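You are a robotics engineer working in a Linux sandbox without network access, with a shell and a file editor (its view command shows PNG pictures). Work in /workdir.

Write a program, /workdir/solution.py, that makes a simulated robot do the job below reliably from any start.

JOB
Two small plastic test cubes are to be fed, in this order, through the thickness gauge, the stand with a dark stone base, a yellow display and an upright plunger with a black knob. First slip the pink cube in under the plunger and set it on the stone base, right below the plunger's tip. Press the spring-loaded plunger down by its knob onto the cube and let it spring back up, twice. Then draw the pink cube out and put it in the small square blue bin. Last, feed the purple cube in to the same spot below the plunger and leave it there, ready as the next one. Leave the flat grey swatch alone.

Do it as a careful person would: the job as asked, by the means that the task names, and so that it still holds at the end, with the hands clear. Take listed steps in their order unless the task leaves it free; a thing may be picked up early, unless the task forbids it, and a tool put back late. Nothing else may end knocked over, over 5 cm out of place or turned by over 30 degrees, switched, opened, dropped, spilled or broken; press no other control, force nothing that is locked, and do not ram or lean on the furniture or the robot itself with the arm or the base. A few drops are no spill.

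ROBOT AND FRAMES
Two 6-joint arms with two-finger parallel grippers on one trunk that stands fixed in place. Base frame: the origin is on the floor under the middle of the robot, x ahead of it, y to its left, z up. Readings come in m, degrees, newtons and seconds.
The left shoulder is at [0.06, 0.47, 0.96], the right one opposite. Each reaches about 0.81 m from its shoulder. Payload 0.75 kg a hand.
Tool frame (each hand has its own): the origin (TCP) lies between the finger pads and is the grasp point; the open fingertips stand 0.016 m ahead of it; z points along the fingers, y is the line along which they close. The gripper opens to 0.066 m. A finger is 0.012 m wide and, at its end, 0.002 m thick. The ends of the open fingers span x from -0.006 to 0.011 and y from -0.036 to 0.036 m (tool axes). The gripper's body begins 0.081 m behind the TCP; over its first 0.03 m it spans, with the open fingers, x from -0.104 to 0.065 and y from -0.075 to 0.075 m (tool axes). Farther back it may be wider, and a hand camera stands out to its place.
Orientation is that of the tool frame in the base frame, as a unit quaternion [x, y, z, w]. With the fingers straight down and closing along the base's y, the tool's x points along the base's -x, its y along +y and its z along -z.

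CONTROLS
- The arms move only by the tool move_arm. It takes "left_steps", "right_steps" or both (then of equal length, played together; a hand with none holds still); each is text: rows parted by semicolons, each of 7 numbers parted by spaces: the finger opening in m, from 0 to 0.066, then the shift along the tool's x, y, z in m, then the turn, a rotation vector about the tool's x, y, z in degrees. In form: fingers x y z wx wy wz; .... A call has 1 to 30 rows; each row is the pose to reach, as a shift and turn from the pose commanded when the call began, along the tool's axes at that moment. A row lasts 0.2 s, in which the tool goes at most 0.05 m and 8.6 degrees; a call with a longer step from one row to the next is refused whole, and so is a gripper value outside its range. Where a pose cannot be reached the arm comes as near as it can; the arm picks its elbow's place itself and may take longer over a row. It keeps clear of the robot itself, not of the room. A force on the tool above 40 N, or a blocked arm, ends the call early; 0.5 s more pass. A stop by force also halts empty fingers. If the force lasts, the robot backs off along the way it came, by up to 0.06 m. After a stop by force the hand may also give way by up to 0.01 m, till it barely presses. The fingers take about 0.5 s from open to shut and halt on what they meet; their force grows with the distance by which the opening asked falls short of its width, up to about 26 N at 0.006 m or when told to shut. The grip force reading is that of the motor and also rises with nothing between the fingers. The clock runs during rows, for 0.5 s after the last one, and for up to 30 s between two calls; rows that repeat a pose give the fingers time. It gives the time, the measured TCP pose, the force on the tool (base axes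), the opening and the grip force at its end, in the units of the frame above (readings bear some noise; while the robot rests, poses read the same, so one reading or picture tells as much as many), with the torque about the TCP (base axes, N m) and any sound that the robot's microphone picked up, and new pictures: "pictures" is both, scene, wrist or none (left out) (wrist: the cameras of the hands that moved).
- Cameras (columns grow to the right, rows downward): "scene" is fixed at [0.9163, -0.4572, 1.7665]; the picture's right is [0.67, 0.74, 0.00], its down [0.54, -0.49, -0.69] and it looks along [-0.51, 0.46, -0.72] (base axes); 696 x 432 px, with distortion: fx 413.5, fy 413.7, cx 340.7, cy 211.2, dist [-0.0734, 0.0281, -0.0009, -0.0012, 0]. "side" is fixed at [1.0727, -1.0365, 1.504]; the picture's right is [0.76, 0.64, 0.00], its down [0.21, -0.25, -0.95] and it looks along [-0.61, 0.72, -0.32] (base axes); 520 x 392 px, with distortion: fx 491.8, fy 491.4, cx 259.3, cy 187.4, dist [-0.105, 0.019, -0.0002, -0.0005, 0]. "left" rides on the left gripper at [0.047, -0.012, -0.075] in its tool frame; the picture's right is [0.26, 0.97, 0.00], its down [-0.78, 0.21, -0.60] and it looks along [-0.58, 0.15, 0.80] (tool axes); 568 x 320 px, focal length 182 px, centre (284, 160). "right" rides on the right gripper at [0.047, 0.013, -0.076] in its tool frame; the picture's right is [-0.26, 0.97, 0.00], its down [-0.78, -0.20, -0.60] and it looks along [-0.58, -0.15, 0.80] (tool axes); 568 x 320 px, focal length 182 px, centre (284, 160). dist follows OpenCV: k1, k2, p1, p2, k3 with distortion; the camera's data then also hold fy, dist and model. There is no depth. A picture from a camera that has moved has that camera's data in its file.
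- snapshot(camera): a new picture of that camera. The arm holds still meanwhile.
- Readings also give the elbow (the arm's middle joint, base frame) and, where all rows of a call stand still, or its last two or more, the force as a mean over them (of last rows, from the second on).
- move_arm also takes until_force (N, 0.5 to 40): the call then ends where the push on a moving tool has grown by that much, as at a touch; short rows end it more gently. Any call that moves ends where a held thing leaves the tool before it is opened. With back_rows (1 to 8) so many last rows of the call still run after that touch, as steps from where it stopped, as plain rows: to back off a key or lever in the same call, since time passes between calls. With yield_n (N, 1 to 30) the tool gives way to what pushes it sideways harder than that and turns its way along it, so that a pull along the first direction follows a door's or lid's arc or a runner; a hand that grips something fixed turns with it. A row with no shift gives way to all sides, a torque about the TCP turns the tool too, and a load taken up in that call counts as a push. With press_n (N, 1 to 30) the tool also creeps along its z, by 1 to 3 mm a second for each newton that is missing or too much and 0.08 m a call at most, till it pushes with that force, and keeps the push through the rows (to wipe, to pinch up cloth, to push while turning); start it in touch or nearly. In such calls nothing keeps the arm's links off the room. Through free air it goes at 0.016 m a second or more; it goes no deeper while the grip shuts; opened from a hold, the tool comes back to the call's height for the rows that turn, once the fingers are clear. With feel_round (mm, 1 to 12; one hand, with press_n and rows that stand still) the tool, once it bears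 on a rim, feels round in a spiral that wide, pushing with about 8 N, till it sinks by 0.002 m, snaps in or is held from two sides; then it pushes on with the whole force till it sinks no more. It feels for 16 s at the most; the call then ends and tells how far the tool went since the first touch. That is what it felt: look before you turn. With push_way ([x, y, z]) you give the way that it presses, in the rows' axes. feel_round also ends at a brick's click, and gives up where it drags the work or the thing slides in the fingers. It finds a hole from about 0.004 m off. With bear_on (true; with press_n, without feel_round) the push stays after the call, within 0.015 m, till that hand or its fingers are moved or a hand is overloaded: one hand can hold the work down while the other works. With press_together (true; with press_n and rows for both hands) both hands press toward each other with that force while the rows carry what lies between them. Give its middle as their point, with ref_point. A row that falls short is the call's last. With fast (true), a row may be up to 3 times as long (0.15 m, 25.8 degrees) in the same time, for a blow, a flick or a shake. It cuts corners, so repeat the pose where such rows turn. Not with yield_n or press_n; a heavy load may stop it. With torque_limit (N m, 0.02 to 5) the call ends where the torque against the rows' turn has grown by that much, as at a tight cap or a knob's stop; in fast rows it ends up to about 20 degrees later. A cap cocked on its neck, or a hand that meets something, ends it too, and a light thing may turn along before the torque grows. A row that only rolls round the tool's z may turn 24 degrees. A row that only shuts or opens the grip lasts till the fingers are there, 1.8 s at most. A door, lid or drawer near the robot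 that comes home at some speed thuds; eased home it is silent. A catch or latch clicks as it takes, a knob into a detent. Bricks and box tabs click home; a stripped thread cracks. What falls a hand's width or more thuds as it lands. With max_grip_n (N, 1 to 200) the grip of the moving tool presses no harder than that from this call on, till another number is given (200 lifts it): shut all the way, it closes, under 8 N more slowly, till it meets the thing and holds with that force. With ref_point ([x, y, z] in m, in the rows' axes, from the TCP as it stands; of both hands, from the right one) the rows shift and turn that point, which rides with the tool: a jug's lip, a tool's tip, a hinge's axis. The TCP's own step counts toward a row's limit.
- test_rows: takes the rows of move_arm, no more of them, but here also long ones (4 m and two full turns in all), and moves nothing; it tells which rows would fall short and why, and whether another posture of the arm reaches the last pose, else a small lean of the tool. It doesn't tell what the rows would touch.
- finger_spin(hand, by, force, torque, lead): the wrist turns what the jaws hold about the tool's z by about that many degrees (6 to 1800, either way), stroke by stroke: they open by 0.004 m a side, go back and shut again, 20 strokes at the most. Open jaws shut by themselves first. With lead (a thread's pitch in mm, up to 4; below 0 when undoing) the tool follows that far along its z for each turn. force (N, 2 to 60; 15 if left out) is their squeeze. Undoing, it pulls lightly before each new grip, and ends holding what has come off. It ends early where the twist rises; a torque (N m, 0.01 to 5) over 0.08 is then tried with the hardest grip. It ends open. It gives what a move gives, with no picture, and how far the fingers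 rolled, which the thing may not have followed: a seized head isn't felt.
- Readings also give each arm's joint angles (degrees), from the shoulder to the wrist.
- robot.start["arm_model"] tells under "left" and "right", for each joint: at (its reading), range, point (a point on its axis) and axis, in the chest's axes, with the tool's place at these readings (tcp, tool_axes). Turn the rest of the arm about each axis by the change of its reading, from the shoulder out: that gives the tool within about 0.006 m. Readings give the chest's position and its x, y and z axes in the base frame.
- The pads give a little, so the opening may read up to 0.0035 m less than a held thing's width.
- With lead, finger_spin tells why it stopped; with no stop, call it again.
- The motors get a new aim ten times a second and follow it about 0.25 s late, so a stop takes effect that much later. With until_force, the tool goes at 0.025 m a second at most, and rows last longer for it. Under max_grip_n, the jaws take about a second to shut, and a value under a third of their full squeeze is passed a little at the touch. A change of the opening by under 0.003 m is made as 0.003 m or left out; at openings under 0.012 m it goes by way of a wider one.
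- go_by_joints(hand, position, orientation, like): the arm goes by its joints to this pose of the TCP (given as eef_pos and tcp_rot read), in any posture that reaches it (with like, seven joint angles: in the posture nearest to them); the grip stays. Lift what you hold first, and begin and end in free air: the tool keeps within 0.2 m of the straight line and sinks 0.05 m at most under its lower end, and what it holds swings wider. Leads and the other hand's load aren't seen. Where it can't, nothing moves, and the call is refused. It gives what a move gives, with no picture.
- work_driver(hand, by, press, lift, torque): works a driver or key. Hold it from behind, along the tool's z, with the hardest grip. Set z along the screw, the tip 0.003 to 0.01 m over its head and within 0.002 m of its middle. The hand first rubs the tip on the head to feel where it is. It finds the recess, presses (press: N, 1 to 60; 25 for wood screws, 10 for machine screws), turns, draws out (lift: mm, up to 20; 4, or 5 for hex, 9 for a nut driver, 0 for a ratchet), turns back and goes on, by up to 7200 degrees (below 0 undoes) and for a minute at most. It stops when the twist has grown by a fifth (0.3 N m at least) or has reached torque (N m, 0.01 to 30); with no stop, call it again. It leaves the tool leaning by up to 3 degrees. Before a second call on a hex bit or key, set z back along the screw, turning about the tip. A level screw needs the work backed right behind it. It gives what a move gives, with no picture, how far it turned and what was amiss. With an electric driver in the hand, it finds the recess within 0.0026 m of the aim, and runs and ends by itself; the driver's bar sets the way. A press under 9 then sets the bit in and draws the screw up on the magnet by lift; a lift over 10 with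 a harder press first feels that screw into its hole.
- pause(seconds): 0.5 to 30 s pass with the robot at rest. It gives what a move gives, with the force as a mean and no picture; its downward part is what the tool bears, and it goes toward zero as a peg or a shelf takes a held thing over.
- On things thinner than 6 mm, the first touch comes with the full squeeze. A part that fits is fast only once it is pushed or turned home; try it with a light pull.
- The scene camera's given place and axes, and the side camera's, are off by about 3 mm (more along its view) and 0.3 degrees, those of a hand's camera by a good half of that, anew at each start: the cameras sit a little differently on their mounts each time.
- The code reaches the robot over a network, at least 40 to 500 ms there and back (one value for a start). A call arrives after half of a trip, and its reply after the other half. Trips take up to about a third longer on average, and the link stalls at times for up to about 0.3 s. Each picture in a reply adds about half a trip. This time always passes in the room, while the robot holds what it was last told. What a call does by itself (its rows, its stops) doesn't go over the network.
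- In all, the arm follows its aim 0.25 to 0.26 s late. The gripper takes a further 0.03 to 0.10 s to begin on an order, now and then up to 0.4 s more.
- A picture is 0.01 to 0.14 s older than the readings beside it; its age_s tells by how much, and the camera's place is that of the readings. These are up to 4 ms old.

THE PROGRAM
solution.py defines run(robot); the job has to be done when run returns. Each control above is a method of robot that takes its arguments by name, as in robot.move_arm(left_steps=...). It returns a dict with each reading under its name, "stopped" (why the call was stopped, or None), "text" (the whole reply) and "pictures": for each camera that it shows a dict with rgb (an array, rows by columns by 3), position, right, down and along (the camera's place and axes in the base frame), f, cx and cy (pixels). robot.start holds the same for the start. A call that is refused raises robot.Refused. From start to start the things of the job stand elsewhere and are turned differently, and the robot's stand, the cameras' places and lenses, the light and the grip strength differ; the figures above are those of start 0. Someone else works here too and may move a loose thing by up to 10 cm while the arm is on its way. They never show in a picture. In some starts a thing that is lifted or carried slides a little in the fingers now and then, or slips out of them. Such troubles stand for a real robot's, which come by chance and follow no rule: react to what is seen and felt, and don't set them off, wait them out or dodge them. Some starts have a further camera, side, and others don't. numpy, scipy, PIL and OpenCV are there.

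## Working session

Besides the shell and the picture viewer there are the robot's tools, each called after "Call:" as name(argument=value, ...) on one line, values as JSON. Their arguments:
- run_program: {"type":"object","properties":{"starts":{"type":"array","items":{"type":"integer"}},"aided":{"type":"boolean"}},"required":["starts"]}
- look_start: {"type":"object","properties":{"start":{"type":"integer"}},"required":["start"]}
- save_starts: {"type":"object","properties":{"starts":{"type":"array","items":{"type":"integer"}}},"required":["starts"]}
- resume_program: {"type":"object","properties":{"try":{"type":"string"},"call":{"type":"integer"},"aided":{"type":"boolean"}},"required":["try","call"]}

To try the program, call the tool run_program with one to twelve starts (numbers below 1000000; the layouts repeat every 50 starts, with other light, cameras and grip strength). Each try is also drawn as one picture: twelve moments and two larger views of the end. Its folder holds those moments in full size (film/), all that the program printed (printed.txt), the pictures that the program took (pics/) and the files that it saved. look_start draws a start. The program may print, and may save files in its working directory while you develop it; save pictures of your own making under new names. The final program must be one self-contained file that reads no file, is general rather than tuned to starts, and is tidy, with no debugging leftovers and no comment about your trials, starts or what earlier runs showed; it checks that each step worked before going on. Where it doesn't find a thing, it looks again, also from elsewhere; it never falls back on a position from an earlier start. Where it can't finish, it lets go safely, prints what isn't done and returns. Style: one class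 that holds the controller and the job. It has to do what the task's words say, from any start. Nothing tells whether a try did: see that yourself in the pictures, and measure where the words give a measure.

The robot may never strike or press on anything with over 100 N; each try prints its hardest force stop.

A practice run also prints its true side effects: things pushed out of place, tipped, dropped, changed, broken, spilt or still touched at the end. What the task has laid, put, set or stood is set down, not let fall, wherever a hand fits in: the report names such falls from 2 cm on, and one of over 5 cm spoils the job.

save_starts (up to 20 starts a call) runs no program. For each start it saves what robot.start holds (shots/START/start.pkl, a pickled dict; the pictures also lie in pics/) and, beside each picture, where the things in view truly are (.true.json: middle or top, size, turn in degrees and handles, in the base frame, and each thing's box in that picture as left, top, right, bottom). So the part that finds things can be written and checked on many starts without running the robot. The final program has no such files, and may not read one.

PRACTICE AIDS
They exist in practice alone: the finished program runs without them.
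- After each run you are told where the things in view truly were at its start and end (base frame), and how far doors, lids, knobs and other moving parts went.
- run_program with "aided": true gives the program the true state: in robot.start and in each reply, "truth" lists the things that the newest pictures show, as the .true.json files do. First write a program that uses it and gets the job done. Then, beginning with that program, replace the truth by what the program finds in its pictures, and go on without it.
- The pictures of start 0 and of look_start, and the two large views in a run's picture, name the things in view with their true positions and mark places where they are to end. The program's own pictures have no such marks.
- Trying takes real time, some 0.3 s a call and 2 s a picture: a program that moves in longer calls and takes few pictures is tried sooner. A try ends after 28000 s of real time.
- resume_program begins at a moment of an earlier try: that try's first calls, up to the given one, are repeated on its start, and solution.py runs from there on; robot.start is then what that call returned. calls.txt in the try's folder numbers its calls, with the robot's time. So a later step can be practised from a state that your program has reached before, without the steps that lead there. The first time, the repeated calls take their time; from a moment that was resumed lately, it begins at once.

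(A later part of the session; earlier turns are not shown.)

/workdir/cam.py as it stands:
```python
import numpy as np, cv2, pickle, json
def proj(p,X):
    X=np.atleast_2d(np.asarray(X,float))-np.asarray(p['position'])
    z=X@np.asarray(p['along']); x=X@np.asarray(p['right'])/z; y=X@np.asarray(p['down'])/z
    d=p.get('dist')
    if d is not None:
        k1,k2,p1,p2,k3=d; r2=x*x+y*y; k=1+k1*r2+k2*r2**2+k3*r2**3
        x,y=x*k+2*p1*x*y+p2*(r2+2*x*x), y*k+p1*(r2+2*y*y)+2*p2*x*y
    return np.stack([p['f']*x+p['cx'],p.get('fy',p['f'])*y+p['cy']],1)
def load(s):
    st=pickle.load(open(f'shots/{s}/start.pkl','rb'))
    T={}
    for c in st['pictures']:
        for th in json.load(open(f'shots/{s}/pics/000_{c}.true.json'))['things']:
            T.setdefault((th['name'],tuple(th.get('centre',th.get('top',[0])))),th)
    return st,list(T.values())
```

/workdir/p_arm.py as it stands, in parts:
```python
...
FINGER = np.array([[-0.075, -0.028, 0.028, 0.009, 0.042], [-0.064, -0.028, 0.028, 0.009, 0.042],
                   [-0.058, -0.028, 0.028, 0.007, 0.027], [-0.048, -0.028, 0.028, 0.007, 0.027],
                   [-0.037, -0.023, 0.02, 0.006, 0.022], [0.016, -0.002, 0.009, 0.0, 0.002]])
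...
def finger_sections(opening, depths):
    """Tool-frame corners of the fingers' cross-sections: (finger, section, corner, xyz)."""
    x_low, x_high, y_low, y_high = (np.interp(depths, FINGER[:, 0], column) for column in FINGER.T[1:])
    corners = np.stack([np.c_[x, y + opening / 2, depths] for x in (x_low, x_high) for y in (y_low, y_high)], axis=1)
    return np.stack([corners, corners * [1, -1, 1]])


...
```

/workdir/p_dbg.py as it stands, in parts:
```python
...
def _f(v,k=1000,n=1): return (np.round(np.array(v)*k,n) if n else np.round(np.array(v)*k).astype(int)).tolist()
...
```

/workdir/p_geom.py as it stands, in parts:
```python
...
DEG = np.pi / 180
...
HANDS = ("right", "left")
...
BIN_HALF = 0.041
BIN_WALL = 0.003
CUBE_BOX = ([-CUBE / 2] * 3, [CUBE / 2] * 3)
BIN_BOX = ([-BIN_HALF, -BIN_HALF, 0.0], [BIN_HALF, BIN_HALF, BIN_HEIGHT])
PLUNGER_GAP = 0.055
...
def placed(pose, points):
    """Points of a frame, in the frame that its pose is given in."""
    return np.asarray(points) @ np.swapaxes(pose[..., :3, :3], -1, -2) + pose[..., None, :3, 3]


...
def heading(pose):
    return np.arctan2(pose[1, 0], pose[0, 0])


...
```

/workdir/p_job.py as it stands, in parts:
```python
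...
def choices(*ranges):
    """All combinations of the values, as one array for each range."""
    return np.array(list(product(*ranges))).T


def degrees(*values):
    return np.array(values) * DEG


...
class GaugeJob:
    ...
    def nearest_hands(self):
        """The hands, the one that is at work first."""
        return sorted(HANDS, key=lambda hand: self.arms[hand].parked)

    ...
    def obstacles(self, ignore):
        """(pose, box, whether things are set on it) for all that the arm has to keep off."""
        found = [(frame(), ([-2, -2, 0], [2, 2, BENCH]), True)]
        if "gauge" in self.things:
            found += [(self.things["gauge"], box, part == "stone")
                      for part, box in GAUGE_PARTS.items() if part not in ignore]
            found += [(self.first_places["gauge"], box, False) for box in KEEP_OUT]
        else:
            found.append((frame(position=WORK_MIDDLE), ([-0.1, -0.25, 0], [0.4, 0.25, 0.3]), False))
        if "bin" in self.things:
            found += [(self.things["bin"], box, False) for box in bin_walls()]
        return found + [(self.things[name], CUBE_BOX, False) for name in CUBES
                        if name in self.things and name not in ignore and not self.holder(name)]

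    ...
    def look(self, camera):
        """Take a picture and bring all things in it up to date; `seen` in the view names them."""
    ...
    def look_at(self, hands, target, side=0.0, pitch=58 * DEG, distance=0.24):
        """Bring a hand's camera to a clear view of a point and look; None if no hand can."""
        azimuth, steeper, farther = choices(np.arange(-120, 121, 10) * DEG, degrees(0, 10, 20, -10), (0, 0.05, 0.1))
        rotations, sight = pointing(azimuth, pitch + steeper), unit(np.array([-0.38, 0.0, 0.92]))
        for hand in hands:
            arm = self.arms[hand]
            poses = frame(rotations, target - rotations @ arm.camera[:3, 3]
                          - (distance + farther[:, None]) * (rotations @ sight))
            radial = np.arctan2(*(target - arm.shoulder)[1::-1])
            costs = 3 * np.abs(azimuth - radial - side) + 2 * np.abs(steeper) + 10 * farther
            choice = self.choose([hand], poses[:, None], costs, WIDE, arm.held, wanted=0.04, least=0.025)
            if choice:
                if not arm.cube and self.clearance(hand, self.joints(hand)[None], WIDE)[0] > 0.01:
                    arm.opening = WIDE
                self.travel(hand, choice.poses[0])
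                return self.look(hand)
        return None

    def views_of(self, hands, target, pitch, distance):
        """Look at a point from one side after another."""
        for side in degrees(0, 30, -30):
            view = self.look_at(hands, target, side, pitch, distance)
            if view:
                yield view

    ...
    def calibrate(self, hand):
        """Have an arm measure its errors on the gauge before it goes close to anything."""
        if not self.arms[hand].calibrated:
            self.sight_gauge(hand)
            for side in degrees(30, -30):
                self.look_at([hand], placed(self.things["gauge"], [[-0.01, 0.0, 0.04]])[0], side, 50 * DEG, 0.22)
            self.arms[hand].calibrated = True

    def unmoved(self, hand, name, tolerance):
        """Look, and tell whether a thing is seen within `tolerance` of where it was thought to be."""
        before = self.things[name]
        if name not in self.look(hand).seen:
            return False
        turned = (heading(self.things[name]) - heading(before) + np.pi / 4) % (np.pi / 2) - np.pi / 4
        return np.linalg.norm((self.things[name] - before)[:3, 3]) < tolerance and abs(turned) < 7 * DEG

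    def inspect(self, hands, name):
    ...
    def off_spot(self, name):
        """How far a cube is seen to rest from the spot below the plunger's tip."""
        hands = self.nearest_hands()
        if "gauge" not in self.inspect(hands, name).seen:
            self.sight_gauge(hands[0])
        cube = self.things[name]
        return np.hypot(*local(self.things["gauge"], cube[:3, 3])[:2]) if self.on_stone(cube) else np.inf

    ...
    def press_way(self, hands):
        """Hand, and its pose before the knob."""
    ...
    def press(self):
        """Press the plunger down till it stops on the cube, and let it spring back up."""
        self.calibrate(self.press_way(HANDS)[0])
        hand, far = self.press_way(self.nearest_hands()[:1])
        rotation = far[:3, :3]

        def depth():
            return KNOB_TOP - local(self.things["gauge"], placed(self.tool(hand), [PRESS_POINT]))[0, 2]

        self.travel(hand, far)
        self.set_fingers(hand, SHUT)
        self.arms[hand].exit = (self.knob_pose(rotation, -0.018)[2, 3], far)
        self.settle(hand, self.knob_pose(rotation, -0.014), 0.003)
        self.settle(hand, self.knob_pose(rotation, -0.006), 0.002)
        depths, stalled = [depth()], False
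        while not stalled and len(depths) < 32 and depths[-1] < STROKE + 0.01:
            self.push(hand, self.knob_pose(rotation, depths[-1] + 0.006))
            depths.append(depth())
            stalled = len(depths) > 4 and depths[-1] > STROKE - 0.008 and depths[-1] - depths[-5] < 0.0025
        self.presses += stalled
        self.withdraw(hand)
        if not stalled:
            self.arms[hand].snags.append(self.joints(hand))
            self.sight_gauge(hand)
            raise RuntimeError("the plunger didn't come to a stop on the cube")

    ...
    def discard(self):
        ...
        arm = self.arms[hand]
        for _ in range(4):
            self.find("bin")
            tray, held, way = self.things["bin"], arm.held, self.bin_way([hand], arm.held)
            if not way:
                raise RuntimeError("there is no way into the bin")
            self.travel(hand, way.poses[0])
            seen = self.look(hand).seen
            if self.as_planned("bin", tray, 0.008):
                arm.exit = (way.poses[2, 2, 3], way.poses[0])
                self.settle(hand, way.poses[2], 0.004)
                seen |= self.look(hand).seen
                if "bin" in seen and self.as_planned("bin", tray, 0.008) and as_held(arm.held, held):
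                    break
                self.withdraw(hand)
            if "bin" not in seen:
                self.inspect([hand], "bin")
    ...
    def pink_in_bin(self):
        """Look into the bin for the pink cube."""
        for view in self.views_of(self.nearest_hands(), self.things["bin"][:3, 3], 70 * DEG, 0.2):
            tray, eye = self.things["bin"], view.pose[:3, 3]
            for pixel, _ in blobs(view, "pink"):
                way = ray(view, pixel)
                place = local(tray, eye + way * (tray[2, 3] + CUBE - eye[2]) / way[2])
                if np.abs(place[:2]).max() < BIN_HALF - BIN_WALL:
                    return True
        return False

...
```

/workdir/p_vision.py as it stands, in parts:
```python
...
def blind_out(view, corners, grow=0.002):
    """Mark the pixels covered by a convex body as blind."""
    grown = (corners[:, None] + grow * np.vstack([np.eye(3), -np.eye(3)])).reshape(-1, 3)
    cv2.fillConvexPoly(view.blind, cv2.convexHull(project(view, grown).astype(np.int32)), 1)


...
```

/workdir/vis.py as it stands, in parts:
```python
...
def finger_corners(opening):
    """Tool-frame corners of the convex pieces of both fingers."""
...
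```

```bash
cd /workdir && cat p_vision.py && cat p_dbg.py && cat build.sh
```

```text
# ------------------------------------------------------------------ vision

# Colours, as polygons in the plane (log of red over green, log of blue over green).
COLOURS = {
    "pink": ((0.15, 0.03), (0.22, 0.17), (0.4, 0.27), (0.95, 0.27), (0.95, -0.2), (0.55, -0.16)),
    "purple": ((0.02, 0.13), (0.02, 1.3), (1.2, 1.3), (1.2, 0.3), (0.33, 0.3), (0.12, 0.16)),
    "bin": ((-0.33, 0.17), (-0.05, 0.48), (-0.26, 2.0), (-2.9, 2.0), (-2.9, 0.45)),
    "gauge": ((0.14, -0.457), (-0.05, -0.6), (-0.1, -2.9), (0.324, -2.9), (0.27, -1.3)),
}
# Mixes of red, green and blue that fall off when going outward across an edge.
ANY_EDGE = (0.0, 0.0, 0.0)
YELLOW = (0.21, 0.49, -0.7)
BLUE = (-0.7, 0.0, 0.7)
LIGHT = (0.33, 0.33, 0.33)
DARK = (-0.45, -0.45, -0.1)
CUBE_CUES = {"pink": (0.75, -1.3, 0.55), "purple": (0.35, -1.25, 0.9)}
CREASE_WEIGHT = 0.3
EDGE_SWELL = 0.5


def colour_masks(rgb):
    """For each thing, the pixels that have its colour."""
    logs = np.log(cv2.GaussianBlur(rgb, (0, 0), 0.7) + 2)
    x, y = np.moveaxis(np.rint(100 * (logs[..., ::2] - logs[..., 1:2] + 3)).clip(0, 499).astype(int), 2, 0)
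    masks = {}
    for name, polygon in COLOURS.items():
        table = cv2.fillPoly(np.zeros((500, 500), np.uint8), [np.int32(100 * np.add(polygon, 3))], 1)
        masks[name] = table[y, x] * (logs.max(axis=2) > np.log(24))
    return masks


def make_view(picture, slack=(0.004, 0.3 * DEG)):
    """A picture with its camera, whose place and direction are in doubt by `slack`.

    `blind` marks the pixels that the hand covers; `solids` are the things that may hide others.
    """
    axes = np.stack([picture["right"], picture["down"], picture["along"]], axis=1)
    rgb = np.asarray(picture["rgb"], np.float32)
    lens = np.array([[picture["f"], 0, picture["cx"] - 0.5],
                     [0, picture.get("fy", picture["f"]), picture["cy"] - 0.5], [0, 0, 1]])
    return SimpleNamespace(
        pose=frame(Rotation.from_matrix(axes).as_matrix(), picture["position"]), lens=lens,
        dist=np.array(picture.get("dist", np.zeros(5)), float), slack=slack, rgb=rgb,
        masks=colour_masks(rgb), blind=np.zeros(rgb.shape[:2], np.uint8), solids={})


def project(view, points):
    """Pixels of base-frame points; those behind the camera land far outside."""
    seen = local(view.pose, np.asarray(points))
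    x, y = np.clip(seen[..., :2] / np.maximum(seen[..., 2:], 1e-3), -30, 30).T
    k1, k2, p1, p2, k3 = view.dist
    r2 = np.minimum(x * x + y * y, 2.0)
    radial = 1 + r2 * (k1 + r2 * (k2 + r2 * k3))
    bent = np.stack([x * radial + 2 * p1 * x * y + p2 * (r2 + 2 * x * x),
                     y * radial + 2 * p2 * x * y + p1 * (r2 + 2 * y * y)], axis=-1)
    return bent * view.lens.diagonal()[:2] + view.lens[:2, 2]


def ray(view, pixel):
    """Base-frame way through a pixel, scaled to a depth of 1."""
    flat = cv2.undistortPoints(np.array([[pixel]], float), view.lens, view.dist)[0, 0]
    return view.pose[:3, :3] @ np.r_[flat, 1.0]


def blind_out(view, corners, grow=0.002):
    """Mark the pixels covered by a convex body as blind."""
    grown = (corners[:, None] + grow * np.vstack([np.eye(3), -np.eye(3)])).reshape(-1, 3)
    cv2.fillConvexPoly(view.blind, cv2.convexHull(project(view, grown).astype(np.int32)), 1)


def in_sight(view, pixels):
    rows, columns = view.blind.shape
    ok = ((pixels > 2) & (pixels < [columns - 3, rows - 3])).all(axis=-1)
    ok[ok] = view.blind[pixels[ok, 1].astype(int), pixels[ok, 0].astype(int)] == 0
    return ok


def blobs(view, name):
    """Middle and area of the patches of a thing's colour, the largest first."""
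    mask = cv2.morphologyEx(view.masks[name] & ~view.blind, cv2.MORPH_OPEN, np.ones((3, 3), np.uint8))
    mask = cv2.morphologyEx(mask, cv2.MORPH_CLOSE, np.ones((3, 3), np.uint8))
    found = []
    for contour in cv2.findContours(mask, cv2.RETR_EXTERNAL, cv2.CHAIN_APPROX_NONE)[0]:
        hull = cv2.moments(cv2.convexHull(contour))
        if hull["m00"] >= 8 and cv2.contourArea(contour) > 0.3 * hull["m00"]:
            middle = np.array([hull["m10"], hull["m01"]]) / hull["m00"]
            found.append((middle, hull["m00"] + len(contour) / 2))
    return sorted(found, key=lambda blob: -blob[1])


def box_edges(box, radius, eye, count, cue, creases=True):
    """Visible edges of a rounded box: (points, tangent, outward way, cue, weight)."""
    low, high, edges = np.add(box[0], radius), np.subtract(box[1], radius), []
    for along, side_b, side_c in product(range(3), (-1, 1), (-1, 1)):
        b, c = (along + 1) % 3, (along + 2) % 3
        tangent, face_b, face_c = np.eye(3)[along], side_b * np.eye(3)[b], side_c * np.eye(3)[c]
        points = np.tile(np.where(face_b + face_c > 0, high, low), (count, 1))
        points[:, along] += (high - low)[along] * (np.arange(count) + 0.5) / count
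        look = (eye - points[0]) * (1 - tangent)
        sees_b, sees_c = look @ face_b > radius, look @ face_c > radius
        if sees_b != sees_c:
            outward = unit(look @ face_b * face_c - look @ face_c * face_b) * (1 if sees_b else -1)
            edges.append((points + radius * outward, tangent, outward, cue, 1.0))
        elif sees_b and creases:
            edges.append((points + radius * unit(face_b + face_c), tangent, face_b - face_c,
                          ANY_EDGE, CREASE_WEIGHT))
    return edges


def rod_edges(box, eye, count, cue, ends):
    """Visible edges of the upright cylinder that fills a box."""
    (low, high), edges = np.array(box), []
    radius, foot = (high[0] - low[0]) / 2, np.r_[(low + high)[:2] / 2, 0.0]
    look = unit((eye - foot) * [1, 1, 0])
    across = np.array([-look[1], look[0], 0.0])
    heights = np.outer(low[2] + (high[2] - low[2]) * (np.arange(count) + 0.5) / count, UP)
    for side in (-1, 1):
        edges.append((foot + side * radius * across + heights, UP, side * across, cue, 1.0))
    for end, angle in product(ends, (-0.5, 0.0, 0.5)):
        height = high[2] if end > 0 else low[2]
        spoke = (np.cos(angle) * look + np.sin(angle) * across) * (-1 if (eye[2] - height) * end > 0 else 1)
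        edges.append(((foot + radius * spoke + height * UP)[None], np.array([-spoke[1], spoke[0], 0.0]),
                      end * UP, cue, 1.0))
    return edges


def screen_edges():
    """Both edges of the black frame round the gauge's screen."""
    edges = []
    for (inset, cue), side in product(((0.0, DARK), (SCREEN.bezel, LIGHT)), (-1, 1)):
        half, low, high = SCREEN.half - inset, SCREEN.low + inset, SCREEN.high - inset
        level = [(SCREEN.x, y, high if side > 0 else low) for y in np.linspace(-0.8, 0.8, 6) * half]
        upright = [(SCREEN.x, side * half, z) for z in np.linspace(low, high, 5)[1:4]]
        edges += [(np.array(level), np.eye(3)[1], side * UP, cue, 1.0),
                  (np.array(upright), UP, side * np.eye(3)[1], cue, 1.0)]
    return edges


def stacked(edges):
    counts = [len(edge[0]) for edge in edges]
    return [np.vstack([edge[0] for edge in edges])] + [
        np.repeat([edge[k] for edge in edges], counts, axis=0) for k in range(1, 5)]


def behind(points, eye, box, grow):
    """Which points a box, grown by a margin, hides from the eye."""
    way = points - eye + 1e-12
    near, far = (np.subtract(box[0], grow) - eye) / way, (np.add(box[1], grow) - eye) / way
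    enter, leave = np.minimum(near, far).max(1), np.maximum(near, far).min(1)
    return (enter < leave) & (enter < 1) & (leave > 0)


def outline(name, eye):
    """Edge samples of a thing as seen from `eye`, all in the thing's frame."""
    if name == "bin":
        return stacked(box_edges(BIN_BOX, 0.002, eye, 8, BLUE, creases=False))
    if name in CUBE_CUES:
        return stacked(box_edges(CUBE_BOX, 0.0006, eye, 6, CUBE_CUES[name]))
    knob = rod_edges(GAUGE_PARTS["knob"], eye, 3, DARK, (-1, 1))
    if name == "knob":
        return stacked(knob)
    parts = {
        "stone": box_edges(GAUGE_PARTS["stone"], 0.002, eye, 8, DARK),
        "display": box_edges(GAUGE_PARTS["display"], 0.0085, eye, 6, YELLOW, creases=False),
        "bracket": box_edges(GAUGE_PARTS["bracket"], 0.0005, eye, 2, DARK, creases=False),
        "column": rod_edges(GAUGE_PARTS["column"], eye, 10, ANY_EDGE, (1,)),
        "plunger": rod_edges(GAUGE_PARTS["plunger"], eye, 12, ANY_EDGE, ()),
        "knob": knob,
    }
    if unit(eye - [SCREEN.x, 0.0, SCREEN.low])[0] < -0.35:
        parts["display"] += screen_edges()
    owner = np.concatenate([[part] * len(edge[0]) for part in parts for edge in parts[part]])
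    samples = stacked(sum(parts.values(), []))
    hidden = np.any([behind(samples[0], eye, box, 0.001) & (owner != part)
                     for part, box in GAUGE_PARTS.items()], axis=0)
    return [field[~hidden] for field in samples]


def edge_scan(view, name, pose, reach):
    """Edge strength along each visible sample's normal, and how the samples move with the pose."""
    eye = view.pose[:3, 3]
    points, tangents, outward, cues, weights = outline(name, local(pose, eye))
    places = placed(pose, points)
    pixels = project(view, places)
    ok = in_sight(view, pixels)
    for other, place in view.solids.items():
        if other != name:
            for box in SOLIDS[other]:
                ok &= ~behind(local(place, places), local(place, eye), box, -0.002)
    if ok.sum() < 10:
        return None

    def motion(way):
        return (project(view, placed(pose, points + 1e-5 * way)) - pixels) / 1e-5

    along = unit(motion(tangents))
    normals = along[:, ::-1] * [-1, 1]
    normals *= np.sign((motion(outward) * normals).sum(1))[:, None]
    slopes = np.stack([(motion(axis) * normals).sum(1) for axis in np.eye(3)], axis=1)
    offsets = np.arange(-reach - 0.5, reach + 0.6, 0.5)
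    lines = pixels[ok, None] + offsets[:, None] * normals[ok, None]
    colours = sum(cv2.remap(view.rgb, (lines + k * along[ok, None]).astype(np.float32), None,
                            cv2.INTER_CUBIC, borderMode=cv2.BORDER_REPLICATE) for k in (-1, 0, 1)) / 3
    fall = colours[:, :-2] - colours[:, 2:]
    strength = np.where(cues[ok].any(axis=1)[:, None], np.einsum("nsc,nc->ns", fall, cues[ok]).clip(0),
                        np.sqrt((fall ** 2).mean(axis=2)))
    return SimpleNamespace(offsets=offsets[1:-1], strength=strength / (strength + 12),
                           jacobian=np.c_[slopes, np.cross(points, slopes)][ok], weights=weights[ok],
                           share=ok.mean(), inside=(pixels + pixels.mean(axis=0))[ok] / 2)


def colour_fill(view, name, scan):
    """Share of the points half way inside an outline that have the thing's colour."""
    x, y = np.rint(scan.inside[in_sight(view, scan.inside)]).astype(int).T
    return view.masks[name][y, x].mean() if name != "gauge" and name in view.masks and len(x) else 1.0


def best_shift(scan, cov, draws):
    """Small change of pose that puts most samples on edges, by the cross-entropy method."""
    random, mean, samples = np.random.default_rng(0), np.zeros(6), np.arange(len(scan.weights))
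    for blur in np.geomspace(scan.offsets[-1] / 3, 1.0, 9):
        gain = gaussian_filter1d(scan.strength ** 2, blur, axis=1) * scan.weights[:, None]
        gain[:, [0, -1]] = 0
        steps = mean + random.standard_normal((draws, 6)) @ np.linalg.cholesky(cov + 1e-14 * np.eye(6)).T
        index = np.rint(2 * (steps @ scan.jacobian.T + scan.offsets[-1])).astype(int)
        score = gain[samples, index.clip(0, len(scan.offsets) - 1)].sum(axis=1)
        elite = steps[np.argsort(-score)[:max(draws // 16, 20)]]
        mean, cov = elite.mean(axis=0), 1.3 * np.cov(elite.T)
    return mean


def nearest_edges(scan):
    """Offset, to a part of a pixel, and strength of the edge next to each sample."""
    samples, last = np.arange(len(scan.weights)), len(scan.offsets) - 2
    peak = (scan.strength * np.exp(-0.2 * scan.offsets ** 2)).argmax(axis=1).clip(1, last)
    for _ in range(2):
        peak = (peak - 1 + np.argmax([scan.strength[samples, peak + k] for k in (-1, 0, 1)], 0)).clip(1, last)
    before, top, after = (scan.strength[samples, peak + k] for k in (-1, 0, 1))
    fine = 0.5 * (before - after) / np.minimum(before - 2 * top + after, -1e-6)
    return scan.offsets[peak] + 0.5 * fine.clip(-1, 1), top


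def fit(view, name, guess, cov, draws=1000):
    """Fit a thing's edges to a picture, from a guess with covariance `cov` along its own axes.

    Gives the pose, the information that the picture holds on it and the change from the guess
    that the picture alone asks for. `share` tells how much of the outline is in sight, `score`
    how much of that lies on edges and `fill` how well the colour agrees. None if out of sight.
    """
    pose, scan = guess, edge_scan(view, name, guess, 2)
    if scan is None:
        return None
    spread = np.sqrt(np.einsum("ni,ij,nj->n", scan.jacobian, cov, scan.jacobian).mean())
    for scale in (1.0, 0.35, 0.12):
        if scale * spread > 0.5:
            scan = edge_scan(view, name, pose, int(np.clip(2.5 * scale * spread, 3, 36)))
            if scan is None:
                return None
            pose = nudged(pose, best_shift(scan, cov * scale ** 2, draws))
    prior = np.linalg.inv(cov)
    for _ in range(3):
        scan = edge_scan(view, name, pose, 3)
        if scan is None:
            return None
        offsets, strength = nearest_edges(scan)
        rim = scan.weights > CREASE_WEIGHT  # blur widens or narrows the whole outline a little
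        gone, step, swell = step_between(guess, pose), np.zeros(6), 0.0
        for softness in (1.0, 0.6, 0.4, 0.4):
            misses = offsets - scan.jacobian @ step - swell * rim
            weights = scan.weights * (strength / 0.4) ** 2 / (1 + (misses / softness) ** 2)
            pull = weights * rim / (weights @ rim + EDGE_SWELL ** -2)
            weighted = scan.jacobian.T * weights - np.outer(scan.jacobian.T @ (weights * rim), pull)
            information = weighted @ scan.jacobian
            step = np.linalg.solve(information + prior, weighted @ offsets - prior @ gone)
            swell = pull @ (offsets - scan.jacobian @ step)
        pose = nudged(pose, step)
    on_edge = (np.abs(misses) < 0.9) & (strength > 0.22)
    change = np.linalg.solve(information + 1e-3 * np.eye(6), (information + prior) @ step_between(guess, pose))
    return SimpleNamespace(pose=pose, information=information, change=change, share=scan.share,
                           score=np.average(on_edge, weights=scan.weights ** 2), fill=colour_fill(view, name, scan),
                           merit=np.average(weights / scan.weights, weights=scan.weights))


def convincing(found, share, score):
    return bool(found) and found.share > share and found.score > score and found.fill > 0.55


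def search(view, name, floor, near, radius):
    """Find a thing that stands at the height `floor`, within `radius` of the point `near`."""
    size, rise, period = {"gauge": (0.058, 0.14 + STONE_HEIGHT, 360),
                          "bin": (0.09, BIN_HEIGHT / 2, 90)}.get(name, (0.0245, CUBE / 2, 90))
    middle = {"gauge": [-0.02, 0.0, 0.14], "bin": [0.0, 0.0, rise]}.get(name, [0.0, 0.0, 0.0])
    eye, slack, best, tried = view.pose[:3, 3], view.slack, None, 0
    for pixel, area in blobs(view, name):
        way = ray(view, pixel)
        by_size = view.lens[0, 0] * size * np.sqrt(np.linalg.norm(way) / area)
        doubt = np.hypot(slack[0], slack[1] * by_size) + 0.1 * size
        weights = np.array([(way[2] / doubt) ** 2, (0.2 * by_size) ** -2])
        depth = weights @ [(floor + rise - eye[2]) / way[2], by_size] / weights.sum()
        centre = eye + depth * way
        if (not 0.68 < by_size / max(depth, 1e-6) < 1.9 or abs(centre[2] - floor - rise) > 3 * doubt
                or np.linalg.norm((centre - near)[:2]) > radius or tried == 3):
            continue
        tried += 1
        for yaw in np.arange(0, period, 15) * DEG:
            rotation = turn(2, yaw)
            away = rotation.T @ way / np.sqrt(weights.sum())
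            cov = np.diag([(0.12 * size) ** 2] * 3 + [(slack[1] + 0.6 * DEG) ** 2] * 2 + [(8 * DEG) ** 2])
            cov[:3, :3] += np.outer(away, away)
            guess = frame(rotation, centre - rotation @ middle)
            guess, cov = settled_on(guess, cov, floor + rise - middle[2], np.hypot(slack[0], slack[1] * depth))
            found = fit(view, name, guess, cov, draws=320)
            if (convincing(found, 0.4 if name == "gauge" else 0.55, 0.55)
                    and (not best or found.merit > best.merit)):
                best = found
    return best


def settled_on(guess, cov, height, doubt):
    """An upright guess and its covariance, given that its origin lies at a known height."""
    gain = cov[:, 2] / (cov[2, 2] + doubt ** 2)
    return nudged(guess, gain * (height - guess[2, 3])), cov - np.outer(gain, cov[2])




# ---- development only
import pickle, traceback, builtins, time as _time
_LOG=[]; _TXT=[]
def _f(v,k=1000,n=1): return (np.round(np.array(v)*k,n) if n else np.round(np.array(v)*k).astype(int)).tolist()
def _p(*a): _TXT.append(' '.join(map(str,a)))
def print(*a):
    _p('##',*a)
    if not str(a[0]).startswith('done'): builtins.print(*a)
class Dbg(GaugeJob):
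    def t(s): return f"[{s.reading['time']:.0f}]"
    def look(s,camera):
        lost=set(s.lost); t0=_time.process_time()
        v=super().look(camera); seen=v.seen
        o=f"{s.t()} look {camera} ({_time.process_time()-t0:.1f}s) "
        for n in sorted(seen):
            if s.holder(n):
                h=s.arms[camera].held; o+=f"held {_f(h[:3,3])} p{np.degrees(np.arctan2(h[0,0],h[2,0])):.0f} "
            else: o+=f"{n} {_f(s.things[n][:3,3])}/{heading(s.things[n])/DEG:.0f} "
        if s.lost-lost: o+=f"LOST {s.lost-lost} "
        if camera in HANDS: o+=f"err {_f(s.arms[camera].errors[:6],1/DEG)} {_f(s.arms[camera].errors[6:])}"
        _p(o)
        _LOG.append(dict(cam=camera,t=s.reading['time'],rgb=v.rgb.astype('u1'),pose=v.pose.copy(),lens=v.lens,dist=v.dist,blind=v.blind,things=dict(s.things),seen=seen,
            held=(s.arms[camera].cube,s.tool(camera)@s.arms[camera].held) if camera in HANDS and s.arms[camera].held is not None else None,tool=s.tool(camera) if camera in HANDS else None))
        return v
    def travel(s,hand,goal):
        _p(f"{s.t()} travel {hand} {_f(goal[:3,3],n=0)} az {np.degrees(np.arctan2(goal[1,2],goal[0,2])):.0f} pitch {-np.degrees(np.arcsin(goal[2,2])):.0f} q {_f(inverse(s.arms[hand],goal),1/DEG,0)}")
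        super().travel(hand,goal)
    def glide(s,hand,*poses,**k):
        super().glide(hand,*poses,**k)
        _p(f"   glide {_f(poses[-1][:3,3])} miss {_f((s.tool(hand)-poses[-1])[:3,3])} F {s.reading[hand+'_wrist_force']} w {s.reading[hand+'_gripper_width']}")
    def push(s,hand,pose):
        super().push(hand,pose)
        _p(f"   push at {_f(s.tool(hand)[:3,3])} miss {_f((s.tool(hand)-pose)[:3,3])} F {s.reading[hand+'_wrist_force']}")
    def send(s,hand,*a,**k):
        try: super().send(hand,*a,**k)
        finally:
            if s.reading.get('stopped') or 'sound' in s.reading.get('text',''): _p('   TEXT',s.reading['text'][:400].replace('\n',' | '))
    def off_spot(s,name):
        m=super().off_spot(name); _p(f"## off_spot {name} {m*1000:.1f}",_f(local(s.things['gauge'],s.things[name][:3,3]))); return m
    def bin_way(s,hands,held):
        t0=_time.process_time(); w=super().bin_way(hands,held); _p(f"   bin_way {hands} {w and (w[0],_f(w[2]))} {_time.process_time()-t0:.1f}s"); return w
    def set_aside(s,hand):
        if s.arms[hand].cube: _p('## set aside',hand)
        super().set_aside(hand)
def run(robot):
    try: Dbg(robot).run()
    except Exception: print(traceback.format_exc())
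    finally: pickle.dump(_LOG,open('log.pkl','wb')); open('dbg.txt','w').write('\n'.join(_TXT)+'\n')
cd /workdir; cat p_geom.py p_vision.py p_arm.py p_job.py > solution.py
[ "$1" = dbg ] && cat p_dbg.py >> solution.py
python3 -c "import solution"
```

```bash
cd /workdir && cat fake.py && cat ov.py && cat crops.py && ls; ls runs 2>/dev/null | tail
```

```text
import sys,time,traceback,numpy as np
from types import SimpleNamespace
src=''.join(open(f).read() for f in ('p_geom.py','p_vision.py','p_arm.py','p_job.py'))
exec(compile(src,'joined','exec')); open('joined','w').write(src)
from cam import load
USUAL_LAG[:]=0
class Ref(Exception): pass
def truth(s):
    st,T=load(s)
    A=[t for t in T if 'anvil' in t['name']][0]
    C=[t for t in T if 'calibration cube' in t['name'] and t['centre'][2]<.9 and t['centre'][0]<.6][:2];B=[t for t in T if 'printed tray' in t['name']][0]
    f=lambda p,z,y: frame(turn(2,y*DEG),[p[0],p[1],z])
    return st,dict(gauge=f(A['top'],.891,A['yaw']+90)@frame(turn(1,-1.3*DEG)),pink=f(C[0]['centre'],.87,C[0]['yaw']),purple=f(C[1]['centre'],.87,C[1]['yaw']),bin=f(B['centre'],.86,B['yaw']))
class Fake(GaugeJob):
    def __init__(s,n,mode,seed=0):
        st,s.T=truth(n); s.rng=np.random.default_rng(n*100+seed); s.mode=mode; s.out=[]; s.rows=0; s.looks=0; s.grip={}; s.minroom=1; s.moved=False; s.slips=0; s.notes=[]; s.minq=180
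        def gbj(hand,position,orientation,like):
            s.reading=dict(s.reading); s.reading[hand+'_eef_pos']=position; s.reading[hand+'_tcp_rot']=orientation; return s.reading
        super().__init__(SimpleNamespace(start=st,Refused=Ref,go_by_joints=gbj)); s.reading=dict(st)
    def free(s,name,p):
        g=s.T['gauge']; r=.06 if name=='bin' else .02; q=np.r_[p[:2],.87]
        if q[0]<.325+r or box_distance(local(g,q),GAUGE_PARTS['stone'])<r+.005: return False
        if any(box_distance(local(g,q),b)<r for b in KEEP_OUT): return False
        if max(np.hypot(*(q-a.shoulder)[:2]) for a in s.arms.values())>.98 or min(np.hypot(*(q-a.shoulder)[:2]) for a in s.arms.values())>.78: return False
        return all(np.hypot(*(s.T[o][:2,3]-p[:2]))>r+(.06 if o=='bin' else .018) for o in ('pink','purple','bin') if o!=name)
    def shove(s,name,centre,lo,hi):
        for _ in range(200):
            a=s.rng.uniform(0,7); p=centre+s.rng.uniform(lo,hi)*np.array([np.cos(a),np.sin(a),0]); p[2]=.86 if name=='bin' else .87
            if s.free(name,p): s.T[name]=frame(turn(2,s.rng.uniform(0,7)),p); return
    def send(s,hand,aims,rest=1):
        arm=s.arms[hand]; aims=np.array(list(aims) or [arm.aim]); s.rows+=len(aims)+rest+3
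        s.minq=min(s.minq,aims[:,2].min()/DEG)
        q=aims[-1]; pose=forward(arm,q)[0]; s.reading['stopped']=None
        keep=s.things; s.things=dict(s.T); fp=s.first_places; s.first_places={'gauge':s.T['gauge']}
        ign=('knob','plunger','pink','purple') if arm.exit else ()
        room=s.clearance(hand,aims,s.reading[hand+'_gripper_width'],arm.held,ign,True).min() if not(arm.exit and arm.cube and len(aims)==1) else 1
        s.things=keep; s.first_places=fp
        if room<s.minroom: s.minroom=room; s.where=sys._getframe(2).f_code.co_name+'/'+sys._getframe(3).f_code.co_name
        g=s.T['gauge']; tip=local(g,placed(pose,[PRESS_POINT]))[0]
        if np.hypot(*tip[:2])<.012 and .15<tip[2]<KNOB_TOP-STROKE: pose=shifted(pose,(KNOB_TOP-STROKE-tip[2])*UP)
        if hand in s.grip:
            n,h=s.grip[hand]; c=pose@h; low=placed(c,skin(CUBE_BOX,CUBE))[:,2].min()
            fl=.891 if box_distance(local(g,c[:3,3])*[1,1,0],GAUGE_PARTS['stone'])<=0 else .863 if np.abs(local(s.T['bin'],c[:3,3])[:2]).max()<.04 else .86
            if low<fl: pose=shifted(pose,(fl-low)*UP); c=pose@h
            s.T[n]=c
            if arm.opening>0:
                if low-fl>.012: s.notes.append(f'fall{(low-fl)*1000:.0f}')
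                lean=c[:3,2]*[1,1,0]; s.T[n]=frame(turn(2,np.arctan2(pose[1,2],pose[0,2])),np.r_[c[:2,3],fl+.01]-.2*lean*.05); del s.grip[hand]
            elif s.mode=='slip' and len(aims)>3 and s.slips<2 and s.rng.random()<.15:
                s.slips+=1; del s.grip[hand]; s.notes.append('slip')
                if fl==.86: s.shove(n,c[:3,3].copy(),0,.04)
                if s.T[n] is c: s.T[n]=frame(turn(2,s.rng.uniform(0,7)),np.r_[c[:2,3],fl+.01])
        elif arm.opening==0 and s.reading[hand+'_gripper_width']>.02:
            for n in CUBES:
                if np.linalg.norm(local(pose,s.T[n][:3,3])-GRIP_POINT)<.008: s.grip[hand]=(n,np.linalg.inv(pose)@s.T[n])
        s.reading[hand+'_gripper_width']=.019 if hand in s.grip else arm.opening
        s.reading[hand+'_eef_pos']=pose[:3,3]; s.reading[hand+'_tcp_rot']=Rotation.from_matrix(pose[:3,:3]).as_quat()
        arm.command,arm.aim=pose,q
        if s.mode in('pink','purple','bin') and not s.moved and np.linalg.norm(pose[:3,3]-s.T[s.mode][:3,3])<.13:
            s.moved=True; s.shove(s.mode,s.T[s.mode][:3,3].copy(),.04,.1)
        if arm.cube and hand not in s.grip:
            name,arm.cube,arm.held=arm.cube,None,None; s.note(name,s.tool(hand),BENCH,.02); s.lost.add(name); raise RuntimeError('slipped')
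    def survey(s,view,close): 
        for n,p in s.T.items(): s.upd(n)
        return set(s.T)
    def upd(s,n): s.things[n]=s.T[n].copy(); s.first_places.setdefault(n,s.things[n]); s.lost.discard(n)
    def look(s,cam):
        s.looks+=1; seen=set()
        if cam not in HANDS:
            for n in s.T:
                if not s.holder(n) and s.rng.random()<.6 and np.abs(local(s.T['bin'],s.T[n][:3,3])[:2]).max()>.04 or n=='bin' and s.rng.random()<.6: s.upd(n)
            return None
        arm=s.arms[cam]; v=s.__dict__.setdefault('v'+cam,None) or make_view(s.robot.start['pictures'][cam]); s.__dict__['v'+cam]=v
        tool=s.tool(cam); v.pose=tool@arm.camera; v.blind[:]=0
        if arm.cube: blind_out(v,placed(tool@arm.held,skin(CUBE_BOX,CUBE))); seen.add(arm.cube); arm.held=s.grip[cam][1]
        for piece in finger_corners(s.reading[cam+'_gripper_width']): blind_out(v,placed(tool,piece))
        for n in s.T:
            if s.holder(n): continue
            v.solids={o:p for o,p in s.T.items() if not s.holder(o)} if n!='gauge' else {}
            sc=edge_scan(v,n,s.T[n],2); same=n not in s.lost and np.linalg.norm((s.T[n]-s.things[n])[:3,3])<.006
            if sc and sc.share>(.15 if n=='gauge' else .35 if same else .55) and (same or unit(v.pose[:3,3]-s.T[n][:3,3])[2]>.17): s.upd(n); seen.add(n)
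            elif n!='gauge' and not same and n not in s.lost:
                sc=edge_scan(v,n,s.things[n],2)
                if sc and sc.share>.6: s.lost.add(n)
        v.seen=seen; return v
    def knob_is_up(s,hand): return True
    def pink_in_bin(s):
        next(s.views_of(s.nearest_hands(),s.things['bin'][:3,3],70*DEG,.2))
        return np.abs(local(s.T['bin'],s.T['pink'][:3,3])[:2]).max()<.035
    def set_aside(s,hand):
        if s.arms[hand].cube: s.notes.append('aside')
        super().set_aside(hand)
    def pick(s,hand,name,steep):
        s.notes.append(hand[0].upper()+name[1]+'!'*steep); super().pick(hand,name,steep)
if __name__=='__main__':
    mode=sys.argv[1]; ns=eval(sys.argv[2]); real=print
    for n in ns:
        out=[]; print=lambda *a: out.append(' '.join(map(str,a)))
        j=Fake(n,mode,int(sys.argv[3]) if len(sys.argv)>3 else 0); t=time.process_time()
        try: j.run()
        except Exception: out.append('not '+traceback.format_exc())
        bad=[o for o in out if not o.startswith('done') and not o.startswith('not done')]
        ok=not any(o.startswith('not') for o in out)
        real(n,'ok ' if ok else 'FAIL',f'{j.rows*.2:.0f}s L{j.looks} cpu{time.process_time()-t:.0f} room{j.minroom*1000:.0f}'+(f'({j.where})' if j.minroom<.003 else '')+f' el{j.minq:.0f}',' '.join(j.notes),'|',sorted(set(b.split(': ',1)[-1] if not b.startswith('not') else b for b in bad)) or '',flush=True)
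import sys,pickle,cv2,numpy as np
from types import SimpleNamespace
import solution as S
from mont import mont
def overlay(e,k=2,draw=True):
    im=cv2.resize(e['rgb'][:,:,::-1].copy(),None,fx=k,fy=k,interpolation=cv2.INTER_CUBIC)
    v=SimpleNamespace(pose=e['pose'],lens=e['lens'],dist=e['dist'])
    th=dict(e['things'])
    if e.get('held'): th[e['held'][0]]=e['held'][1]
    if draw:
      for n,p in th.items():
        try: pts=S.outline(n,S.local(p,v.pose[:3,3]))[0]
        except Exception: continue
        px=S.project(v,S.placed(p,pts))
        for x,y in px:
            if abs(x)<2000 and abs(y)<2000: cv2.circle(im,(int((x+.5)*k),int((y+.5)*k)),1,(0,255,0) if n in e['seen'] else (0,0,255),-1)
    return im
if __name__=='__main__':
    L=pickle.load(open(f'runs/{sys.argv[1]}/log.pkl','rb'))
    ts=[float(a) for a in sys.argv[3:]]
    idx=[int(np.argmin([abs(e['t']-t) for e in L])) for t in ts] if ts else range(len(L))
    k=2 if len(idx)<=4 else 1
    mont([overlay(L[i],k) for i in idx],sys.argv[2],2 if k==2 else 3,0.85 if k==2 else 1.0,[f"{L[i]['t']:.0f} {L[i]['cam']}" for i in idx])
import sys,pickle,cv2,numpy as np
from types import SimpleNamespace
import solution as S
from mont import mont
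from ov import overlay
items=[]
for a in sys.argv[2:]:
    r,t=a.split(':'); L=pickle.load(open(f'runs/{r}/log.pkl','rb'))
    L=[e for e in L if e['cam'] in S.HANDS]
    e=L[int(np.argmin([abs(e['t']-float(t)) for e in L]))]; items.append((a,overlay(e,1)))
mont([i for _,i in items],sys.argv[1],3,1.0,[a for a,_ in items])
base.py
binx.py
build.sh
calib.py
cam.py
colstat.py
crops.py
fake.py
fit0.py
joined
kin.py
mont.py
msk.py
old
ov.py
p_arm.py
p_dbg.py
p_geom.py
p_job.py
p_vision.py
pics
runs
shots
solution.py
start0
summ.py
t1.py
t2.py
t3.py
t4.py
t5.py
t6.py
tv.py
tv2.py
vis.py
w
004_start0
005_start0
005_start1
006_start0
007_start1
007_start12
007_start2
007_start3
007_start4
007_start7
```

```bash
cd /workdir && python3 - <<'E'
import re
def sub(f,a,b,n=1):
    s=open(f).read(); assert s.count(a)>=1,(f,a); open(f,'w').write(s.replace(a,b) if n==0 else s.replace(a,b,n))
sub('p_geom.py',"BIN_WALL = 0.003\n","BIN_WALL = 0.003\nBIN_FLOOR = 0.004\n")
sub('p_job.py','''    def unmoved(self, hand, name, tolerance):
        """Look, and tell whether a thing is seen within `tolerance` of where it was thought to be."""
        before = self.things[name]
        if name not in self.look(hand).seen:
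            return False
        turned = (heading(self.things[name]) - heading(before) + np.pi / 4) % (np.pi / 2) - np.pi / 4
        return np.linalg.norm((self.things[name] - before)[:3, 3]) < tolerance and abs(turned) < 7 * DEG
''','''    def still_at(self, name, before, tolerance):
        """Whether, for all that is known, a thing is within `tolerance` of the pose `before`."""
        now = self.things[name]
        turned = (heading(now) - heading(before) + np.pi / 4) % (np.pi / 2) - np.pi / 4
        return name not in self.lost and np.linalg.norm((now - before)[:3, 3]) < tolerance and abs(turned) < 7 * DEG

    def unmoved(self, hand, name, tolerance):
        """Look, and tell whether a thing is seen within `tolerance` of where it was thought to be."""
        before = self.things[name]
        return name in self.look(hand).seen and self.still_at(name, before, tolerance)
''')
sub('p_job.py','self.as_planned(','self.still_at(',0)
sub('p_job.py','''                if "bin" in seen and self.still_at("bin", tray, 0.008) and as_held(arm.held, held):
''','''                slide = np.linalg.norm((arm.held - held)[:3, 3])
                if "bin" in seen and self.still_at("bin", tray, 0.008) and slide < 0.004:
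''')
sub('p_job.py','''        if "bin" in self.things:
            found +=''','''        if "bin" in self.things and "bin" not in ignore:
            found +=''')
sub('p_job.py','''        self.calibrate(self.press_way(HANDS)[0])
        hand, far = self.press_way(self.nearest_hands()[:1])
''','''        hand = self.press_way(HANDS)[0]
        self.calibrate(hand)
        far = self.press_way([hand])[1]
''')
sub('p_dbg.py',"{w and (w[0],_f(w[2]))}","{w and (w.hand,_f(w.lift),round(w.cost,1))}")
sub('fake.py',"""        for piece in finger_corners(s.reading[cam+'_gripper_width']): blind_out(v,placed(tool,piece))
""","""        for finger in finger_sections(s.reading[cam+'_gripper_width'],FINGER[:,0]):
            for k in range(len(FINGER)-1): blind_out(v,placed(tool,finger[k:k+2].reshape(-1,3)))
""")
sub('fake.py',"else .863 if","else .864 if")
E
sh build.sh dbg; (OMP_NUM_THREADS=1 timeout 560 python3 fake.py none "range(0,25)" > w/f1.txt 2>&1 &) ; OMP_NUM_THREADS=1 timeout 560 python3 fake.py none "range(25,50)" > w/f2.txt 2>&1; sleep 5; cat w/f1.txt w/f2.txt
```

```text
0 ok  162s L31 cpu5 room1(glide/withdraw) el60 Ri Ri Ru | 
1 ok  163s L31 cpu5 room5 el32 Ri Ri fall32 Ru | 
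2 ok  159s L31 cpu5 room5 el50 Ri Ri Ru | 
3 ok  175s L34 cpu5 room8 el62 Li Ri Ru | 
4 ok  187s L34 cpu10 room-0(travel/discard) el26 Li Li fall28 Ru | 
5 ok  163s L31 cpu4 room4 el31 Ri Ri fall27 Ru | 
6 ok  181s L34 cpu5 room1(glide/withdraw) el62 Li Ri Ru | 
7 ok  180s L34 cpu4 room3 el44 Li Ri Ru | 
8 ok  162s L31 cpu4 room4 el54 Ri Ri Ru | 
9 ok  168s L31 cpu5 room0(glide/withdraw) el26 Ri Ri Ru | 
10 ok  160s L31 cpu4 room5 el44 Ri Ri Ru | 
11 ok  183s L34 cpu5 room3(glide/withdraw) el61 Li Ri Ru | 
12 ok  158s L31 cpu4 room4 el36 Ri Ri fall17 Ru | 
13 ok  180s L34 cpu6 room4 el61 Li Ri Ru | 
14 ok  159s L31 cpu4 room9 el44 Ri Ri Ru | 
15 ok  163s L31 cpu4 room1(glide/withdraw) el57 Ri Ri Ru | 
16 ok  177s L34 cpu5 room3(glide/withdraw) el62 Li Ri Ru | 
17 ok  162s L31 cpu4 room5 el31 Ri Ri fall21 Ru | 
18 ok  159s L31 cpu4 room5 el44 Ri Ri Ru | 
19 ok  181s L34 cpu5 room1(glide/withdraw) el62 Li Ri Ru | 
20 ok  164s L31 cpu4 room9 el63 Ri Ri Ru | 
21 ok  160s L31 cpu4 room8 el60 Ri Ri Ru | 
22 ok  182s L34 cpu4 room4 el33 Ri Ri fall21 Ru | 
23 ok  178s L34 cpu5 room3(glide/withdraw) el62 Li Ri Ru | 
24 ok  162s L31 cpu4 room6 el63 Ri Ri Ru | 
25 ok  174s L34 cpu6 room5 el46 Li Ri Ru | 
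26 ok  159s L31 cpu4 room5 el41 Ri Ri fall17 Ru | 
27 ok  178s L34 cpu5 room9 el62 Li Ri Ru | 
28 ok  162s L31 cpu4 room5 el34 Ri Ri fall38 Ru | 
29 ok  159s L31 cpu4 room5 el42 Ri Ri fall14 Ru | 
30 ok  181s L34 cpu5 room0(glide/withdraw) el62 Li Ri Ru | 
31 ok  161s L31 cpu3 room6 el31 Ri Ri fall23 Ru | 
32 ok  197s L40 cpu5 room4 el38 Ri Ri Ri fall23 Ru | ["the pink cube isn't right below the tip"]
33 ok  179s L34 cpu5 room7 el62 Li Ri Ru | 
34 ok  180s L34 cpu5 room5 el42 Li Ri Ru | 
35 ok  162s L31 cpu4 room4 el34 Ri Ri fall15 Ru | 
36 ok  160s L31 cpu4 room0(glide/withdraw) el47 Ri Ri Ru | 
37 ok  178s L34 cpu5 room5 el57 Li Ri Ru | 
38 ok  160s L31 cpu4 room9 el61 Ri Ri Ru | 
39 ok  158s L31 cpu4 room7 el34 Ri Ri fall25 Ru | 
40 ok  183s L34 cpu5 room1(let_go/set_down) el62 Li Ri Ru | 
41 ok  159s L31 cpu4 room4 el62 Ri Ri Ru | 
42 ok  163s L31 cpu4 room1(glide/withdraw) el45 Ri Ri Ru | 
43 ok  176s L34 cpu5 room4 el54 Li Ri Ru | 
44 ok  165s L31 cpu4 room8 el36 Ri Ri Ru | 
45 ok  170s L31 cpu5 room-1(glide/withdraw) el26 Ri Ri Ru | 
46 ok  180s L34 cpu4 room7 el61 Li Ri Ru | 
47 FAIL 134s L22 cpu5 room7 el26 Li Li fall24 | ['not Traceback (most recent call last):\n  File "/workdir/fake.py", line 101, in <module>\n    try: j.run()\n         ~~~~~^^\n  File "joined", line 1425, in run\n    while steps and self.attempt(steps[0][0], partial(self.step, *steps[0][1:]), ATTEMPTS):\n                    ~~~~~~~~~~~~^^^^^^^^^^^^^^^^^^^^^^^^^^^^^^^^^^^^^^^^^^^^^^^^^^^^^^^^^^\n  File "joined", line 1406, in attempt\n    action()\n    ~~~~~~^^\n  File "joined", line 1415, in step\n    action(*arguments)\n    ~~~~~~^^^^^^^^^^^^\n  File "joined", line 1384, in discard\n    if not self.pink_in_bin():\n           ~~~~~~~~~~~~~~~~^^\n  File "/workdir/fake.py", line 89, in pink_in_bin\n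    next(s.views_of(s.nearest_hands(),s.things[\'bin\'][:3,3],70*DEG,.2))\n    ~~~~^^^^^^^^^^^^^^^^^^^^^^^^^^^^^^^^^^^^^^^^^^^^^^^^^^^^^^^^^^^^^^^\nStopIteration\n']
48 ok  165s L31 cpu4 room5 el60 Ri Ri Ru | 
49 ok  185s L34 cpu5 room1(glide/withdraw) el62 Li Ri Ru | 
```

```bash
cd /workdir && python3 - <<'E'
def sub(f,a,b,n=1):
    s=open(f).read(); assert s.count(a)>=1,(f,a); open(f,'w').write(s.replace(a,b) if n==0 else s.replace(a,b,n))
sub('p_job.py','''        for view in self.views_of(self.nearest_hands(), self.things["bin"][:3, 3], 70 * DEG, 0.2):
            tray, eye''','''        hands = self.nearest_hands()
        for view in chain(map(self.look, hands[:1]), self.views_of(hands, self.things["bin"][:3, 3], 70 * DEG, 0.2),
                          map(self.look, self.fixed_cameras)):
            tray, eye''')
sub('p_job.py','''choices(np.arange(-120, 121, 10) * DEG, degrees(0, 10, 20, -10), (0, 0.05, 0.1))''','''choices(np.arange(-120, 121, 10) * DEG, np.arange(-30, 21, 10) * DEG,
                                            (0, 0.05, 0.1))''')
sub('p_job.py','2 * np.abs(steeper) + 10 * farther','2 * np.abs(steeper) + 6 * steeper ** 2 + 10 * farther')
sub('fake.py',"next(s.views_of(s.nearest_hands(),s.things['bin'][:3,3],70*DEG,.2))","s.look(s.nearest_hands()[0])")
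E
sh build.sh dbg; OMP_NUM_THREADS=1 python3 fake.py none "[47,4,32,45]"
```

```text
47 ok  179s L31 cpu6 room7 el26 Li Li fall24 Lu | 
4 ok  171s L31 cpu9 room-0(travel/discard) el26 Li Li fall28 Lu | 
32 ok  195s L40 cpu4 room4 el38 Ri Ri Ri fall23 Ru | ["the pink cube isn't right below the tip"]
45 ok  159s L31 cpu4 room-1(glide/withdraw) el63 Ri Ri Ru | 
```

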